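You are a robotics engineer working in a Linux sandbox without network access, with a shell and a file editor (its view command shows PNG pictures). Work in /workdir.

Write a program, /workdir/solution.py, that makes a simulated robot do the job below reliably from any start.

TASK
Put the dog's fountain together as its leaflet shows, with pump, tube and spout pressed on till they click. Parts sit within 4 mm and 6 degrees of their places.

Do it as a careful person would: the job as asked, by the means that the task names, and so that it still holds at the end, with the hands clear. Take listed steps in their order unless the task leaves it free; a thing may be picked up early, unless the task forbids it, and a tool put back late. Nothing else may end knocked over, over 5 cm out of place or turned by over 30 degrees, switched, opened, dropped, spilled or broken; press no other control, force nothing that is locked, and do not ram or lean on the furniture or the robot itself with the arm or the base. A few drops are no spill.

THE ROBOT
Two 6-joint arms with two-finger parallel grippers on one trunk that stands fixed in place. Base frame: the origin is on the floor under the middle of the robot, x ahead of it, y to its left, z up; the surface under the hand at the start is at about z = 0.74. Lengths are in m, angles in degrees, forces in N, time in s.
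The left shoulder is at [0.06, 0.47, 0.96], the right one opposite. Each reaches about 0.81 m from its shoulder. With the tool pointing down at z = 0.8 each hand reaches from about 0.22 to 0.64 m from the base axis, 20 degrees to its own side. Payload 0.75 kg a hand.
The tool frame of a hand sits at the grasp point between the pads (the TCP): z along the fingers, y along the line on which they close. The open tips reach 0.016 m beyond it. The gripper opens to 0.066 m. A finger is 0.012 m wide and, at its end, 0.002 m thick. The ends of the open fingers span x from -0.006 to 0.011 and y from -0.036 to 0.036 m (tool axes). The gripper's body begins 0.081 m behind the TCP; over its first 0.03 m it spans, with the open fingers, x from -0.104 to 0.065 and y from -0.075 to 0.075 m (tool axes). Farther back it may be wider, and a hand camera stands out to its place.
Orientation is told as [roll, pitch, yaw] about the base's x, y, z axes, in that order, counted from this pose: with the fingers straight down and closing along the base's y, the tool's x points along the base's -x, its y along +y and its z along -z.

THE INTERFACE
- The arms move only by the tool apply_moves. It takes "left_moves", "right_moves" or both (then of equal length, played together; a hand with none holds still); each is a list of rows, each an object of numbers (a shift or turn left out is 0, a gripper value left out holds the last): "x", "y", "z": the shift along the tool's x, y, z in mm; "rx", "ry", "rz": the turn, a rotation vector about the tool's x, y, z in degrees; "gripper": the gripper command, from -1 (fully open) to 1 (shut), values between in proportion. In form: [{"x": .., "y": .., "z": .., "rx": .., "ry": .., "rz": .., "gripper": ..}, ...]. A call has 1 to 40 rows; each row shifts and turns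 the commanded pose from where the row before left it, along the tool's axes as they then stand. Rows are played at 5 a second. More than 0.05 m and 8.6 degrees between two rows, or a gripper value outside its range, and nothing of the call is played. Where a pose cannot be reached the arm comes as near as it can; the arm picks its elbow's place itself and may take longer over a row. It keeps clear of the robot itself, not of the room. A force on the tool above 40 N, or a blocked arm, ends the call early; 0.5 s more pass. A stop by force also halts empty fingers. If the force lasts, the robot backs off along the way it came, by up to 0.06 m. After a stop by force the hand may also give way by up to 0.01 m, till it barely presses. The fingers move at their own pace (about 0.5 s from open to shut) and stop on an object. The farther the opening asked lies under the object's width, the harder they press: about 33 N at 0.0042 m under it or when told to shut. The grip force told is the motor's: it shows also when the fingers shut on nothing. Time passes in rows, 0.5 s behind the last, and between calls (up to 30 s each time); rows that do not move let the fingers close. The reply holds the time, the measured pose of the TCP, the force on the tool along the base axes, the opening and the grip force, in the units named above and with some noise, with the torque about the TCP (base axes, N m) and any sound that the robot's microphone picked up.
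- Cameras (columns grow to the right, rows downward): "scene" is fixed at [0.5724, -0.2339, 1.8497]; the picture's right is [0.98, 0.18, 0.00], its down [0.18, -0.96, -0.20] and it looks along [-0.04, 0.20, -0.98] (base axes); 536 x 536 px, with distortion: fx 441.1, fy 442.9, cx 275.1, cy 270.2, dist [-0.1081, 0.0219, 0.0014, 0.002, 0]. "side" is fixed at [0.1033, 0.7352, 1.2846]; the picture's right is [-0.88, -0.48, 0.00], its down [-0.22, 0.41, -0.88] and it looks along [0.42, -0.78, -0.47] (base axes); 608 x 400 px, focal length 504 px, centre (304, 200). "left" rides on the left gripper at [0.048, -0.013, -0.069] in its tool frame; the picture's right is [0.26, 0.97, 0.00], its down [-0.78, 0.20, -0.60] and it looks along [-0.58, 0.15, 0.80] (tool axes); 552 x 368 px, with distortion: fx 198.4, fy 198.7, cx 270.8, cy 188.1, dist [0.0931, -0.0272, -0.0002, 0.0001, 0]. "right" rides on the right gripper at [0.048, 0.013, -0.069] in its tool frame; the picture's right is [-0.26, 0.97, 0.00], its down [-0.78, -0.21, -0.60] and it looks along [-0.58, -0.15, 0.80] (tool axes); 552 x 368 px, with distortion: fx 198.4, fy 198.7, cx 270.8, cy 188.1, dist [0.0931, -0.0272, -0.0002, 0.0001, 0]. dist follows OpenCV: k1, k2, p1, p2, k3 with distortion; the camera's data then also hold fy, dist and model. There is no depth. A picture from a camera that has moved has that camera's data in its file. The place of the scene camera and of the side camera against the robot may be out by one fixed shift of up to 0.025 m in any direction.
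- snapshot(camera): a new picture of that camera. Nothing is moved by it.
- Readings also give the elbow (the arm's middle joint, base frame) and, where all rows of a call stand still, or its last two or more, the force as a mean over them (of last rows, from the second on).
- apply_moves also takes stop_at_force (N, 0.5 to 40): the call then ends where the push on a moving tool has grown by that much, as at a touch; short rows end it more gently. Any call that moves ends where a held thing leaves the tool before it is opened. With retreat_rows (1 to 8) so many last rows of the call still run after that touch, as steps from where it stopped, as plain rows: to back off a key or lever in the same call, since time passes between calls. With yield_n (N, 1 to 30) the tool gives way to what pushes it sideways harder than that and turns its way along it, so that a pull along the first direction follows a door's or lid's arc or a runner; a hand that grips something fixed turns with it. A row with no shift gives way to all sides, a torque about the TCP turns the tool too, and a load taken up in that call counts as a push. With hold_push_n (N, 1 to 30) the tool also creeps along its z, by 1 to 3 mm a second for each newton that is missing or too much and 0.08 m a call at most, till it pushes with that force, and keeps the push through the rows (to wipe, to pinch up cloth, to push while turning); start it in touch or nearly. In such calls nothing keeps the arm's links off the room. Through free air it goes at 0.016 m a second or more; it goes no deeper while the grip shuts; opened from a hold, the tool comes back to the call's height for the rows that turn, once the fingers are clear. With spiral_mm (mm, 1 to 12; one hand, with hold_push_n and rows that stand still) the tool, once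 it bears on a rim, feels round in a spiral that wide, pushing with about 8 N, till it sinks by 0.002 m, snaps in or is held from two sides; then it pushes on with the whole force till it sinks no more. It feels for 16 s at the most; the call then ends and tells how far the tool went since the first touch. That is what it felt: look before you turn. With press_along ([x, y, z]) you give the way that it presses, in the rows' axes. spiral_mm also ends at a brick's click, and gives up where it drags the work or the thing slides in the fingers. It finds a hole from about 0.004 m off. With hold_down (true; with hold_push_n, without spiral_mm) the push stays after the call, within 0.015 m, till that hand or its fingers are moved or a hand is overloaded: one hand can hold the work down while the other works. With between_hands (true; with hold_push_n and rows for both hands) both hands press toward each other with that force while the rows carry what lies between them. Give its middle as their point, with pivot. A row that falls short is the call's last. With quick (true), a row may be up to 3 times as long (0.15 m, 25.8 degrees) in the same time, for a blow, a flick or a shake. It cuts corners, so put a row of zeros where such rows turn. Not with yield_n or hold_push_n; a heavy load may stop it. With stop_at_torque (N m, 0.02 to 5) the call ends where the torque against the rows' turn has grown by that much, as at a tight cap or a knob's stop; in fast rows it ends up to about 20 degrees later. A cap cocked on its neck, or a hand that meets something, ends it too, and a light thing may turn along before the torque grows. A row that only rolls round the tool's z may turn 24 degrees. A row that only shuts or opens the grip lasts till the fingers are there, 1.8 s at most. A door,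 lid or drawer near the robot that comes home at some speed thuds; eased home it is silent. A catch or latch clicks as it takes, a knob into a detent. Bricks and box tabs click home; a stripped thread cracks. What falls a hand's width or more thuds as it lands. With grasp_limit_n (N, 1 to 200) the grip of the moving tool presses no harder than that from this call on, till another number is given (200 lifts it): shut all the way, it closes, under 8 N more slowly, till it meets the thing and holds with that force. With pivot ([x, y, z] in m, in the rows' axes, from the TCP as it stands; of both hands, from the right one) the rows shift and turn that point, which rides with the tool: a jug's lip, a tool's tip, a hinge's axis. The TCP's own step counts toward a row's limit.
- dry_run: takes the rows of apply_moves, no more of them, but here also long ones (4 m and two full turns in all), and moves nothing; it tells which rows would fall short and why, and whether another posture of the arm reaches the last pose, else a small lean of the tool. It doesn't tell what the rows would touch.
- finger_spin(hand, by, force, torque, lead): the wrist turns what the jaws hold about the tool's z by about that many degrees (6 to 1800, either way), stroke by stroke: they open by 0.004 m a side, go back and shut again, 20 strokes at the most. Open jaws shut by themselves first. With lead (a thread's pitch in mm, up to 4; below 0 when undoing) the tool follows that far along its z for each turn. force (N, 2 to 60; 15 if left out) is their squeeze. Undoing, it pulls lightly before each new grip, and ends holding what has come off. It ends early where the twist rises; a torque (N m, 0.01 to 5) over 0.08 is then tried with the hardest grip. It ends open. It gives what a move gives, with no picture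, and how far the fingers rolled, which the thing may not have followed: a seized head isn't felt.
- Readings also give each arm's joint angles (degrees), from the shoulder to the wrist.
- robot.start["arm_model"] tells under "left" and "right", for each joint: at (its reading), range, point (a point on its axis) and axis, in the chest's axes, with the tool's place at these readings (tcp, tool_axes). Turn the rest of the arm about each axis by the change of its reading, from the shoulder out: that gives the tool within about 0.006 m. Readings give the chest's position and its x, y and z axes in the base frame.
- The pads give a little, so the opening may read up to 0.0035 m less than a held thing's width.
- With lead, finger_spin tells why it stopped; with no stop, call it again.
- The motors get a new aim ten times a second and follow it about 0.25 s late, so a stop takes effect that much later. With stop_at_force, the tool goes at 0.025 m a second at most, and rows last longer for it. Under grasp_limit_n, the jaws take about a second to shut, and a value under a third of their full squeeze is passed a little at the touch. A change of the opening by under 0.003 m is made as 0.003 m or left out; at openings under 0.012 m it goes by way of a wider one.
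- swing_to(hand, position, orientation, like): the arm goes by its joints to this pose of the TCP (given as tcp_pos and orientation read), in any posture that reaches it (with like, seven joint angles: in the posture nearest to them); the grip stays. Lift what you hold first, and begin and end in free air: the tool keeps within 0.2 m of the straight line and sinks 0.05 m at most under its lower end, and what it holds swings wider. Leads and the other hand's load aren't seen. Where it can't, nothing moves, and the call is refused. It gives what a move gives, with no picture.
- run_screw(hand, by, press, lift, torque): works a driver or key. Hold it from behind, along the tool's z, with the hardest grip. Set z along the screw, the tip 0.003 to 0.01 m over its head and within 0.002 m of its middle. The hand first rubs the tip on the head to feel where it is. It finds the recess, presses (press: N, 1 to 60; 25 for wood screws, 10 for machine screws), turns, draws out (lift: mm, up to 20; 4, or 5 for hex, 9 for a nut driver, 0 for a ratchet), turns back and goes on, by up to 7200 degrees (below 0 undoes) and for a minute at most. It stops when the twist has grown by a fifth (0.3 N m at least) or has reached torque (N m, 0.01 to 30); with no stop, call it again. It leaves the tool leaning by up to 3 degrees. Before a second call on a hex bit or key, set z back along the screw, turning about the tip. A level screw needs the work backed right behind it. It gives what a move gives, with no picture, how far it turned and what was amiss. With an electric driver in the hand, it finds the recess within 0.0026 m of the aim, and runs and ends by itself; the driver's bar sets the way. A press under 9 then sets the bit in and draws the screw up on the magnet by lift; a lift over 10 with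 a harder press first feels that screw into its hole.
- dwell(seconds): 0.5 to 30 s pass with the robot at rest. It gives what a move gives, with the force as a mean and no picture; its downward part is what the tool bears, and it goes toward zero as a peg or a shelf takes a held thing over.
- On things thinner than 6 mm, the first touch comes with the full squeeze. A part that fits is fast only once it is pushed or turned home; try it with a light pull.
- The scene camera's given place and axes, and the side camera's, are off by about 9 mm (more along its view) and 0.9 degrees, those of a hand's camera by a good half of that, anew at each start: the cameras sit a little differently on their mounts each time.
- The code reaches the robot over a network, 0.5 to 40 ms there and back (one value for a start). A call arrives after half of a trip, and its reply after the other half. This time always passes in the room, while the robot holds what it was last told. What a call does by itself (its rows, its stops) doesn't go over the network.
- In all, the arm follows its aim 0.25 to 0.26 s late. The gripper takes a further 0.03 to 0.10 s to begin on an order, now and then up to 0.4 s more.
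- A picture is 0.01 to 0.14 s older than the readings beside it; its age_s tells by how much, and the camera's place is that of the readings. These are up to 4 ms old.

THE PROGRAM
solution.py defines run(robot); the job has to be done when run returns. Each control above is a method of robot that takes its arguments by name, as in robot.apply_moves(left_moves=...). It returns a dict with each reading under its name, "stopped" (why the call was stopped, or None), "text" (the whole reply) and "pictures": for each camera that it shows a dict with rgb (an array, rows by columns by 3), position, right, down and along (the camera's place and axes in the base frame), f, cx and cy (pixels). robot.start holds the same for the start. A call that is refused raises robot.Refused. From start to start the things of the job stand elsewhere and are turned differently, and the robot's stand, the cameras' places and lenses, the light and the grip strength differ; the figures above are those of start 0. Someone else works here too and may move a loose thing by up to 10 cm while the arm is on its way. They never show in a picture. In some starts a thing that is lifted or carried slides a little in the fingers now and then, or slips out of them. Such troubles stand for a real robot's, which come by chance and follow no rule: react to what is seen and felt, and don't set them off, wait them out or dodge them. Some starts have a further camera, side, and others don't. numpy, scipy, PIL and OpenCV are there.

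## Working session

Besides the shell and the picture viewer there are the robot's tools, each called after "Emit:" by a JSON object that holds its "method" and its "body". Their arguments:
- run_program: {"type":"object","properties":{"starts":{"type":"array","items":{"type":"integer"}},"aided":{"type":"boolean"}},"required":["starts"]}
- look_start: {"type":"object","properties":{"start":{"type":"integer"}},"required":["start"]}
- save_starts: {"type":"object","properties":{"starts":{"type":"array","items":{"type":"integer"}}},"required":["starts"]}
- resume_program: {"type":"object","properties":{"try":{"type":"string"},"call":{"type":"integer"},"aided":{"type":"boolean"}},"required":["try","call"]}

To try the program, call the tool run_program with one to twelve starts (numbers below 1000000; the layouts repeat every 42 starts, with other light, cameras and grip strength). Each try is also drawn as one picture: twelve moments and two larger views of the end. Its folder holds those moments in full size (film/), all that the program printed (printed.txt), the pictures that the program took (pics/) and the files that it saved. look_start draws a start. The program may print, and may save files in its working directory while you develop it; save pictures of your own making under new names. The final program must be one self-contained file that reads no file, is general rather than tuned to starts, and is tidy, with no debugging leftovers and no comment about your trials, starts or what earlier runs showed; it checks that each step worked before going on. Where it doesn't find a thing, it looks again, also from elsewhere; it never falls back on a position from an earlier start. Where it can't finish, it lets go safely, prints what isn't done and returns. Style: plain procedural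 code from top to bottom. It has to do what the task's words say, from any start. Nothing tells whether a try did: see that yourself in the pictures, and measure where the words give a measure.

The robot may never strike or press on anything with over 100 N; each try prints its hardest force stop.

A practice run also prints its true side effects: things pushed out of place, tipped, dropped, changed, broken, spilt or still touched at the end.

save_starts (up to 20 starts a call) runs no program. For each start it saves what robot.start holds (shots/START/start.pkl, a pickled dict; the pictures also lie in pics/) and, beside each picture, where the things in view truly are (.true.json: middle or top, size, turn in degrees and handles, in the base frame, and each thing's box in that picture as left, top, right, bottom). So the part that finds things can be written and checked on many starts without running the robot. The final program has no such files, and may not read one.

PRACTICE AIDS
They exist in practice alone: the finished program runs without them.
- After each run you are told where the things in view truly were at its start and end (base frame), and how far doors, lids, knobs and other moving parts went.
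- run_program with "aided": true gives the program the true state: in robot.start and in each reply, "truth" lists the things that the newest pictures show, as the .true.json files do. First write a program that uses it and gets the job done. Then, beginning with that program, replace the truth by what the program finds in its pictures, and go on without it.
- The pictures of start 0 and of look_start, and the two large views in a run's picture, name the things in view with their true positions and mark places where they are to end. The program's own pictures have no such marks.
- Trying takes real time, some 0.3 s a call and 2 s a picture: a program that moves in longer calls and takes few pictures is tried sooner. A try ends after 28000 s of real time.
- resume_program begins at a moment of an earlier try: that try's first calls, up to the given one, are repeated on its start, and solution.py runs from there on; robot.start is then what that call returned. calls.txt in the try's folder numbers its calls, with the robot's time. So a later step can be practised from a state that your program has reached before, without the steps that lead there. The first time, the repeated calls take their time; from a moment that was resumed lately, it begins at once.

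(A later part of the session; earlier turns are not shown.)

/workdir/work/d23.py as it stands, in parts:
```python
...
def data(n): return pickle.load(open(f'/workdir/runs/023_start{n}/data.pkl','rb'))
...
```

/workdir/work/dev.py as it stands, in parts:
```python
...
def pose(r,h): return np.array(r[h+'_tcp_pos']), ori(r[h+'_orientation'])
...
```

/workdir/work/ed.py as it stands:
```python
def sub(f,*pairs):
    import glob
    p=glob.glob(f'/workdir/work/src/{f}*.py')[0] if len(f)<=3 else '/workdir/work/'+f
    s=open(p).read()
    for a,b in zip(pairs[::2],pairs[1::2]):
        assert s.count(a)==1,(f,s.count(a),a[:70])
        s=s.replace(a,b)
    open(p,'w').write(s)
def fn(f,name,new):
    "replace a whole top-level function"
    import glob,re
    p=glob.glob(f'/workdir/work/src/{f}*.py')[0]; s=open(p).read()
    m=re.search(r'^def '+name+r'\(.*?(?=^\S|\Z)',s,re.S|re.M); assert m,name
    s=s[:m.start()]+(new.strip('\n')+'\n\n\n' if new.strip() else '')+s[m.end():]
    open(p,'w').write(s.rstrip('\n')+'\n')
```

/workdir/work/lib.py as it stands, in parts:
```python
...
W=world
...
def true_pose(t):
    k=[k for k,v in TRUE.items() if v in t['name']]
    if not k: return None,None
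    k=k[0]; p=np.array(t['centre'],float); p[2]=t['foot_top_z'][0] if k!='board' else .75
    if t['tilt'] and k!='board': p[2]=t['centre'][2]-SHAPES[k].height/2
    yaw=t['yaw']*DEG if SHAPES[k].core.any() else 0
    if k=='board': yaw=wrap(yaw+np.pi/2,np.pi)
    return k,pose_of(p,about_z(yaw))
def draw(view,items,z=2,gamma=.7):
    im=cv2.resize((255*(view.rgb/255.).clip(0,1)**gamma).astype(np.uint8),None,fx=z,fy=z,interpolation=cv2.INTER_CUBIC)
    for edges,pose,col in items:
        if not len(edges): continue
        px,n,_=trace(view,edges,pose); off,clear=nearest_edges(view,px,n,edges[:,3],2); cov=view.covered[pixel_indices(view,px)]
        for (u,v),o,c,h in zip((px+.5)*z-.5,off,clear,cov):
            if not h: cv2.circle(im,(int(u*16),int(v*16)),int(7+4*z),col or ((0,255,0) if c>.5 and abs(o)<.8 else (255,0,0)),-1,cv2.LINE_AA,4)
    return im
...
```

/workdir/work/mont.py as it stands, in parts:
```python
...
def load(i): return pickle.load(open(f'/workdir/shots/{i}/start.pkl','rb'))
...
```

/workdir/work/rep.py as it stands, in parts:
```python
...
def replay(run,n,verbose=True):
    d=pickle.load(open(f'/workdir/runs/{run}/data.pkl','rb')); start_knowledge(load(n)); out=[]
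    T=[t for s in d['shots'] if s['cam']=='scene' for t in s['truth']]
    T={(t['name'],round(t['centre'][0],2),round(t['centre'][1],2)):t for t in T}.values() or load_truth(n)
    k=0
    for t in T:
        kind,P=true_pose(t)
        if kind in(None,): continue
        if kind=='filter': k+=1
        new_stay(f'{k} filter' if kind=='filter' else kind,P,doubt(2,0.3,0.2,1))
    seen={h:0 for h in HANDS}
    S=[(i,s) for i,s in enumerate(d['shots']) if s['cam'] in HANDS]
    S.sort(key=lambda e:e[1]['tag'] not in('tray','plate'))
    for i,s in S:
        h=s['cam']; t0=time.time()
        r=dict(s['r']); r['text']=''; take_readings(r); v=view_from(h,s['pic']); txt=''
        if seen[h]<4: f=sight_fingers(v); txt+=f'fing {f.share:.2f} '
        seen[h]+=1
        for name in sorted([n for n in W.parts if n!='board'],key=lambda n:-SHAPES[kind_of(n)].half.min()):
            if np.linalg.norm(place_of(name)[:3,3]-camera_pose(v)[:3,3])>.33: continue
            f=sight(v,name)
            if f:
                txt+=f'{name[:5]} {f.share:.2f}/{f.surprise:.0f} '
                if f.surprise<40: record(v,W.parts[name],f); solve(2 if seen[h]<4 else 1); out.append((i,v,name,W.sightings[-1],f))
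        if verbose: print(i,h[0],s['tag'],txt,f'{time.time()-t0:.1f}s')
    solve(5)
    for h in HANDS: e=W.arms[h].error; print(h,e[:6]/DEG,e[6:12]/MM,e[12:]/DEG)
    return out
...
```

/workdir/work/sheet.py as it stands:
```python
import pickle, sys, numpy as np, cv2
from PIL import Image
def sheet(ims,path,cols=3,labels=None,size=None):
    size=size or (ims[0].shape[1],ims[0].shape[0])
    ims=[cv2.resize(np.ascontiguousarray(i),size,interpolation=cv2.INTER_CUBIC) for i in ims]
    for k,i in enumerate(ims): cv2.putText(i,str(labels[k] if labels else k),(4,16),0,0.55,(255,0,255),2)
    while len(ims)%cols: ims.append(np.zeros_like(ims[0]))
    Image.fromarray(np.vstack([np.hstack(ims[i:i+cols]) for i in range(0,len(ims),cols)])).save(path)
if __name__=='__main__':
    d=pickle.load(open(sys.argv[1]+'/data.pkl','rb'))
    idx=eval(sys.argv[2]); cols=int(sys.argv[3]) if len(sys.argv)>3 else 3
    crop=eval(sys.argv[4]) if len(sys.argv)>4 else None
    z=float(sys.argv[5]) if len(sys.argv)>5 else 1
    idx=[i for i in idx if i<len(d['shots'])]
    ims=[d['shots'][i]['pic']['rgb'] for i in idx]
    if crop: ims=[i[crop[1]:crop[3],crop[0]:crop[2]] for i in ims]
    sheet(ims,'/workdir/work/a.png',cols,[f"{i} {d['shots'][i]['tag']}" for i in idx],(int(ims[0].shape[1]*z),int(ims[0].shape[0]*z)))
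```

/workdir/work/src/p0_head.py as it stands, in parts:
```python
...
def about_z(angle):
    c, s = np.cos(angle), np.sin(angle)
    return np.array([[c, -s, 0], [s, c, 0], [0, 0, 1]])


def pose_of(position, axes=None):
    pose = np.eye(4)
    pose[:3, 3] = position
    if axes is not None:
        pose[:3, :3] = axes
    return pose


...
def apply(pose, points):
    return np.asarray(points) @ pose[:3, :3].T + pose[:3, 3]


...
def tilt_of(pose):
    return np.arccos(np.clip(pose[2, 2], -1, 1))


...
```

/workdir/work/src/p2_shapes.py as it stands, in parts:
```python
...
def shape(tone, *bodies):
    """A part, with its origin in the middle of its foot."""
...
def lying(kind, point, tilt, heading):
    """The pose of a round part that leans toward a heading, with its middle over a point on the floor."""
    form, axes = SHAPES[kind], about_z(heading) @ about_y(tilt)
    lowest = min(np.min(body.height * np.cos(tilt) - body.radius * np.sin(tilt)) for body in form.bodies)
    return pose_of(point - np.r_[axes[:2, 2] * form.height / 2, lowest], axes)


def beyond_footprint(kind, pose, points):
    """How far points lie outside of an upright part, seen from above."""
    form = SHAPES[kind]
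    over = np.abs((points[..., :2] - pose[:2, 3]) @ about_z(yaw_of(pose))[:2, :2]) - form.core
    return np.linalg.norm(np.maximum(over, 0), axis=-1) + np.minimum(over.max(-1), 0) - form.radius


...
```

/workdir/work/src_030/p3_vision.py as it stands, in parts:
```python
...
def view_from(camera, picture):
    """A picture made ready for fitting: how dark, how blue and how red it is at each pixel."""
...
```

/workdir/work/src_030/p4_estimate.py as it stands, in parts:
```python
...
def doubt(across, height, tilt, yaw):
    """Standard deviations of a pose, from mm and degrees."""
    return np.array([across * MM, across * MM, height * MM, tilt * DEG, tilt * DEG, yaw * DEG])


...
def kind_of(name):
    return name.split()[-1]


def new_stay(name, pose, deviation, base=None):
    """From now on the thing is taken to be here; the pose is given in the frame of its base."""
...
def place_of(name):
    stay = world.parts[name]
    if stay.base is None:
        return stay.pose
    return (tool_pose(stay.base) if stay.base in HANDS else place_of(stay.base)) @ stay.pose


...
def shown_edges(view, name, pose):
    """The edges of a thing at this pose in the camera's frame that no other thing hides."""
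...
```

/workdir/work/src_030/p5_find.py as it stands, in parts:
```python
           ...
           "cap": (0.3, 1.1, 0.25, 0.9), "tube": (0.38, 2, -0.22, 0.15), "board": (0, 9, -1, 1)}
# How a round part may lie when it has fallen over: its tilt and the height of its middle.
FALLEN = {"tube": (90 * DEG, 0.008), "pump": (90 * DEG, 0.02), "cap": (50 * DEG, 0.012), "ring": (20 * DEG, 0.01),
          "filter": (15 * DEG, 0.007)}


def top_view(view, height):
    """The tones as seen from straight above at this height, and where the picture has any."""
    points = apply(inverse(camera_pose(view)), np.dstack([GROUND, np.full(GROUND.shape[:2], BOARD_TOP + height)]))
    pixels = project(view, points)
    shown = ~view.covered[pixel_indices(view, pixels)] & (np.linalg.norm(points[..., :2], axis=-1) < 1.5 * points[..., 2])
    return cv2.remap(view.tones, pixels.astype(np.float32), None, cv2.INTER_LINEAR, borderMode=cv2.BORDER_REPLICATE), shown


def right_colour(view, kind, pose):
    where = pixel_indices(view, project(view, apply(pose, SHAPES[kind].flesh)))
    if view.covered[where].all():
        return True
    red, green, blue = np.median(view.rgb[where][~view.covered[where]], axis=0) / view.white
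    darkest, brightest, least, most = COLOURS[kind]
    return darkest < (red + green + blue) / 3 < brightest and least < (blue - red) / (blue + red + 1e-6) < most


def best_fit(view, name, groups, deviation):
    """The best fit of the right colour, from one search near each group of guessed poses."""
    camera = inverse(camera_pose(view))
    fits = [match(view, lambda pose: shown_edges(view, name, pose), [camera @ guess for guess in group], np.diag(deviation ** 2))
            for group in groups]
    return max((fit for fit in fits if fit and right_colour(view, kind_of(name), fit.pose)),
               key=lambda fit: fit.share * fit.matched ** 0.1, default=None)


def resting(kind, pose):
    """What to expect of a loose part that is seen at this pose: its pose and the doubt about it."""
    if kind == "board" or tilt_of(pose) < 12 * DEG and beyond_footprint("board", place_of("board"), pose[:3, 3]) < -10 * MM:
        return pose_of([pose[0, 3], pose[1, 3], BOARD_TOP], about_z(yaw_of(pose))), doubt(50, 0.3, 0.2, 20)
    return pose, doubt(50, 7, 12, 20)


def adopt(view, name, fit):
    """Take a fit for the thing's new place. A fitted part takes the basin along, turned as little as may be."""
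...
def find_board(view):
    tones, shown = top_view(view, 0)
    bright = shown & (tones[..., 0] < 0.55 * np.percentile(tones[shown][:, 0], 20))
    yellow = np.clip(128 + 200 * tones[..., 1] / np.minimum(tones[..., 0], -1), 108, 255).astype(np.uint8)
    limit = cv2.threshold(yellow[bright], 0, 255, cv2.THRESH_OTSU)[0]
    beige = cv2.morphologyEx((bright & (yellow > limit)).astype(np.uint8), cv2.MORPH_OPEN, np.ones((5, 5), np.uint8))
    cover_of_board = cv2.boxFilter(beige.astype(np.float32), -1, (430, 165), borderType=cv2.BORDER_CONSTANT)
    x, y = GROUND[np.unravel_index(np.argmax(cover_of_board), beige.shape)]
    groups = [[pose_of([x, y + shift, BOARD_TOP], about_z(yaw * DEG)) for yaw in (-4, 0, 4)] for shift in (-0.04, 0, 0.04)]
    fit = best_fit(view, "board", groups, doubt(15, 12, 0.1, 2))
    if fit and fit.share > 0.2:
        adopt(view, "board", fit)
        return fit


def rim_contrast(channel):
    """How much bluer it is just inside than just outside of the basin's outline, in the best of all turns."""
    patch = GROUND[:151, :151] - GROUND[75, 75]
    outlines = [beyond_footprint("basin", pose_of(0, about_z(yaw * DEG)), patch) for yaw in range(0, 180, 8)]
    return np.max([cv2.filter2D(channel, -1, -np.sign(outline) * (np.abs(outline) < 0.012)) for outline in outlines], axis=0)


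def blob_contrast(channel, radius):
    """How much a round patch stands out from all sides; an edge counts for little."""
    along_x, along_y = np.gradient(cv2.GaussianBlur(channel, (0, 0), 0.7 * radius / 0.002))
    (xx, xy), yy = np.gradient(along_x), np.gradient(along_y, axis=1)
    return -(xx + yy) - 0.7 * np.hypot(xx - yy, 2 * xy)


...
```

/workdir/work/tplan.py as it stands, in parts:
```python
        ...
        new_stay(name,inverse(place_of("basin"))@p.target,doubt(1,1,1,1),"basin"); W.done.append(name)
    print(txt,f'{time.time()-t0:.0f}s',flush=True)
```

```bash
cd /workdir/work; python3 - <<'E'
from ed import *
sub('p5','''# How a round part may lie when it has fallen over: its tilt and the height of its middle.
FALLEN = {"tube": (90 * DEG, 0.008), "pump": (90 * DEG, 0.02), "cap": (50 * DEG, 0.012), "ring": (20 * DEG, 0.01),
          "filter": (15 * DEG, 0.007)}
''','''# The tilts, in degrees, at which a round part may come to lie; and how high the large things' floors are.
FALLEN = {"tube": (90, 55), "pump": (90, 145), "cap": (53, 180), "ring": (20, 50, 90), "filter": (15, 50, 90)}
FLOORS = {"board": 0, "basin": 0.006, "tray": 0.0044, "plate": 0.01}
''','''np.full(GROUND.shape[:2], BOARD_TOP + height)]))''','''np.zeros(GROUND.shape[:2]) + height]))''','top_view(view, 0)','top_view(view, BOARD_TOP)',
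'''def right_colour(''','''def floor_under(name, points):
    """The height on which this part would come to lie at each of the points."""
    if name in world.done or name == "basin":
        return np.full(points.shape[:-1], place_of(name)[2, 3] if name in world.done else BOARD_TOP)
    floor = np.full(points.shape[:-1], BOARD_TOP - 0.01 * SHAPES[kind_of(name)].round)
    for other, height in FLOORS.items():
        if other != name and other in world.parts and world.parts[other].base not in HANDS:
            if other == "basin" and name in FLOORS:
                height = FITTINGS[name].seats[0][2, 3]
            inside = beyond_footprint(other, place_of(other), points) < 0
            floor[inside] = np.maximum(floor[inside], place_of(other)[2, 3] + height)
    return floor


def right_colour(''','''    if kind == "board" or tilt_of(pose) < 12 * DEG and beyond_footprint("board", place_of("board"), pose[:3, 3]) < -10 * MM:
''','''    if kind == "board" or tilt_of(pose) < 10 * DEG and abs(floor_under(kind, pose[None, :2, 3])[0] - BOARD_TOP) < MM:
''')
fn('p5','spots','''
def peaks_of(contrast, allowed, radius, count):
    """The places of the highest peaks, on or near the board."""
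    peaks = contrast >= cv2.dilate(contrast, np.ones((int(radius / 0.002) + 5,) * 2, np.uint8))
    peaks &= allowed & (beyond_footprint("board", place_of("board"), GROUND) < 0.08)
    return list(GROUND[peaks][np.argsort(-contrast[peaks])[:count]])


def spots(view, name):
    """Places where something stands out as this part would. From far off, all other parts' places are left out;
    from near by, only the small ones'."""
    free = np.ones(GROUND.shape[:2], bool)
    for other, stay in world.parts.items():
        solid = stay.kind == kind_of(name) or stay.base is None and (view.camera == "scene" or other not in FLOORS)
        if solid and other not in (name, "board", "peg", "basin" * (name in world.done)) and tilt_of(stay.pose) < 30 * DEG:
            free &= beyond_footprint(stay.kind, place_of(other), GROUND) > 4 * MM
    for kind, place in world.refuted:
        if kind == kind_of(name):
            free &= np.linalg.norm(GROUND - place[:2], axis=-1) > 0.02
    for tone, radius, height in SPOTS[kind_of(name)]:
        tones, shown = top_view(view, floor_under(name, GROUND) + height)
        channel = tones @ tone.astype(np.float32)
        contrast = rim_contrast(np.clip(channel, 0, 25) * shown) if name == "basin" else blob_contrast(channel, radius)
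        yield from peaks_of(contrast, free & shown, radius, 3 if name == "basin" else 6)


def changed_places(view, earlier):
    """Where two pictures of the scene camera differ most."""
    (tones, shown), (before, _) = top_view(view, BOARD_TOP + 0.02), top_view(earlier, BOARD_TOP + 0.02)
    change = np.linalg.norm(cv2.GaussianBlur(tones - before, (0, 0), 1.5), axis=-1)
    return peaks_of(blob_contrast(np.minimum(change, 30), 0.03), shown, 0.05, 4)
''')
fn('p5','find','''
def find(view, name, hints=()):
    """Search the whole picture for a part: upright, and from near by also fallen over."""
    kind, near = kind_of(name), view.camera in HANDS
    form, places = SHAPES[kind], np.array([*hints, *spots(view, name)]).reshape(-1, 2)
    points = np.c_[places, floor_under(name, places)]
    yaws = [0] if form.round else np.arange(0, 180, 12) * DEG
    groups = [[pose_of(point, about_z(yaw)) for yaw in yaws] for point in points]
    fit = best_fit(view, name, groups, doubt(8 if kind == "basin" else 6, 3, 0.5, 0.01 if form.round else 4))
    if near and not (fit and fit.share > 0.75):
        if form.round:
            groups = [[lying(kind, point, tilt * DEG, heading) for heading in HEADINGS[::2]] for point in points for tilt in FALLEN[kind]]
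        askew = best_fit(view, name, groups, doubt(6, 18 if kind == "tube" else 8, 6, 0.01 if form.round else 4))
        if askew and (not fit or askew.share > fit.share + 0.06):
            fit = askew
    if fit and fit.share > (0.55 if near else 0.45):
        adopt(view, name, fit)
        return fit
''')
sub('p5','''if fit and right_colour(view, kind_of(name), fit.pose)),''','''if fit and fit.matched > (20 if view.camera in HANDS else 0) and right_colour(view, kind_of(name), fit.pose)),''')
E
cat > tlost.py <<'E'
# tlost.py RUN ck name idx... : run find on recorded pictures
from lib import *
run,ck,name=sys.argv[1:4]; D=pickle.load(open(f'/workdir/runs/{run}/data.pkl','rb')); P=pickle.load(open(f'/workdir/runs/{run}/plays.pkl','rb'))
ims=[];lab=[]
for i in eval(sys.argv[4]):
    vars(W).update(pickle.load(open(f'/workdir/runs/{run}/ck_{ck}.pkl','rb'))); d=D[i]
    for n in ORDER[len(W.done):ORDER.index(name)]: W.done.append(n); new_stay(n,FITTINGS[kind_of(n)].seats[0],doubt(1,1,1,1),'basin')
    W.parts.pop(name,None)
    for h in HANDS:
        r=[p for p in P if p['h']==h and p['n']<d['n']]; W.arms[h].q=r[-1]['q1']; W.arms[h].width=d.get('w',{}).get(h,.066)
    v=view_from(d['cam'],d['pic']); t0=time.time(); T=[t for t in d['truth'] if true_pose(t)[0]==kind_of(name)]
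    if d['cam']=='scene':
        prev=[e for e in D[:i] if e['cam']=='scene'][-1]; print('  changed',np.round(np.array(changed_places(v,view_from('scene',prev['pic'])))*1000).tolist())
    f=find(v,name)
    print(i,d['cam'],f'{time.time()-t0:.0f}s',f and f"{f.share:.2f}/{f.matched:.0f} {apply(place_of(name),[0,0,SHAPES[kind_of(name)].height/2])*1000} t{tilt_of(place_of(name))/DEG:.0f}",[(t['centre'],t['tilt']) for t in T],flush=True)
    ims.append(draw(v,[(shown_edges(v,name,f.pose),f.pose,None)] if f else [],2)); lab.append(str(i))
sheet(ims,'a.png',4,lab,(345,230))
E
ls ../runs/030_start3 | tr '\n' ' '; sed -n '/not in its seat/,$p' ../runs/030_start3/log.txt | head -14 | cut -c1-140; python3 - <<'E'
import pickle
D=pickle.load(open('/workdir/runs/030_start3/data.pkl','rb')); print([(i,d['cam'][0],d['n']) for i,d in enumerate(D)][38:])
E
```

```text
calls.txt ck_126.pkl ck_175.pkl ck_197.pkl ck_217.pkl ck_24.pkl ck_63.pkl ck_87.pkl data.pkl film film.png log.txt pics plays.pkl printed.txt solution.py  256 >> While fitting the ring: the ring is not in its seat.
 258 find ring scene NONE
 260 find ring left NONE
 262 find ring left NONE
 264 find ring left 0.68 [625.7   1.  746.4] t0 T[-9.8 17.7] z-4 t54
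 266 look #53 l MISSING  ba tr pl ring:0.70/14/22[-24.1  16.2 -22.1] T[-9.8 17.7] z-4 t54
 268 look #54 l MISSING  ba pl tr T[-9.8 17.7] z-4 t54
 270 find ring scene NONE
 272 find ring left NONE
 274 find ring left NONE
 276 find ring left 0.54 [609.9 137.2 750. ] t0 T[-9.8 17.7] z-4 t54
 278 look #59 l MISSING  ba tr pl T[-9.8 17.7] z-4 t54
 280 look #60 l MISSING  ba tr T[-9.8 17.7] z-4 t54
 282 find ring scene NONE
[(38, 'l', 200), (39, 'l', 202), (40, 'l', 214), (41, 's', 217), (42, 'l', 221), (43, 'l', 224), (44, 'l', 239), (45, 'l', 243), (46, 'l', 244), (47, 'l', 246), (48, 'l', 256), (49, 's', 258), (50, 'l', 260), (51, 'l', 262), (52, 'l', 264), (53, 'l', 266), (54, 'l', 268), (55, 's', 270), (56, 'l', 272), (57, 'l', 274), (58, 'l', 276), (59, 'l', 278), (60, 'l', 280), (61, 's', 282), (62, 'l', 284), (63, 'l', 286), (64, 'l', 288), (65, 'r', 291), (66, 'r', 293), (67, 's', 295), (68, 'l', 297), (69, 'l', 299), (70, 'l', 301), (71, 'l', 303), (72, 'r', 306), (73, 'r', 308), (74, 'r', 310), (75, 'r', 312)]
```

```bash
cd /workdir/work; ls; wc -l src/*
```

```text
__pycache__
a.png
b.png
basin.pkl
brief.py
cal_007_start10.pkl
cal_007_start11.pkl
calfit.py
d23.py
dbg.py
dev.py
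ed.py
exp.py
fit.py
full_exp.py
geo.py
held.py
hook_ring.py
lib.py
list.txt
m0.png
m12.png
m18.png
m24.png
m6.png
mont.py
o1.txt
o2.txt
plate.pkl
plot.py
poses1.pkl
rep.py
sheet.py
show.py
src
src_030
stats.py
t.py
tboot.py
tfind.py
tlost.py
tplan.py
tray.pkl
  122 src/p0_head.py
  256 src/p1_arm.py
  166 src/p2_shapes.py
  147 src/p3_vision.py
  166 src/p4_estimate.py
  154 src/p5_find.py
   62 src/p6_travel.py
  246 src/p7_plan.py
  128 src/p8_look.py
  288 src/p9_act.py
 1735 total
```

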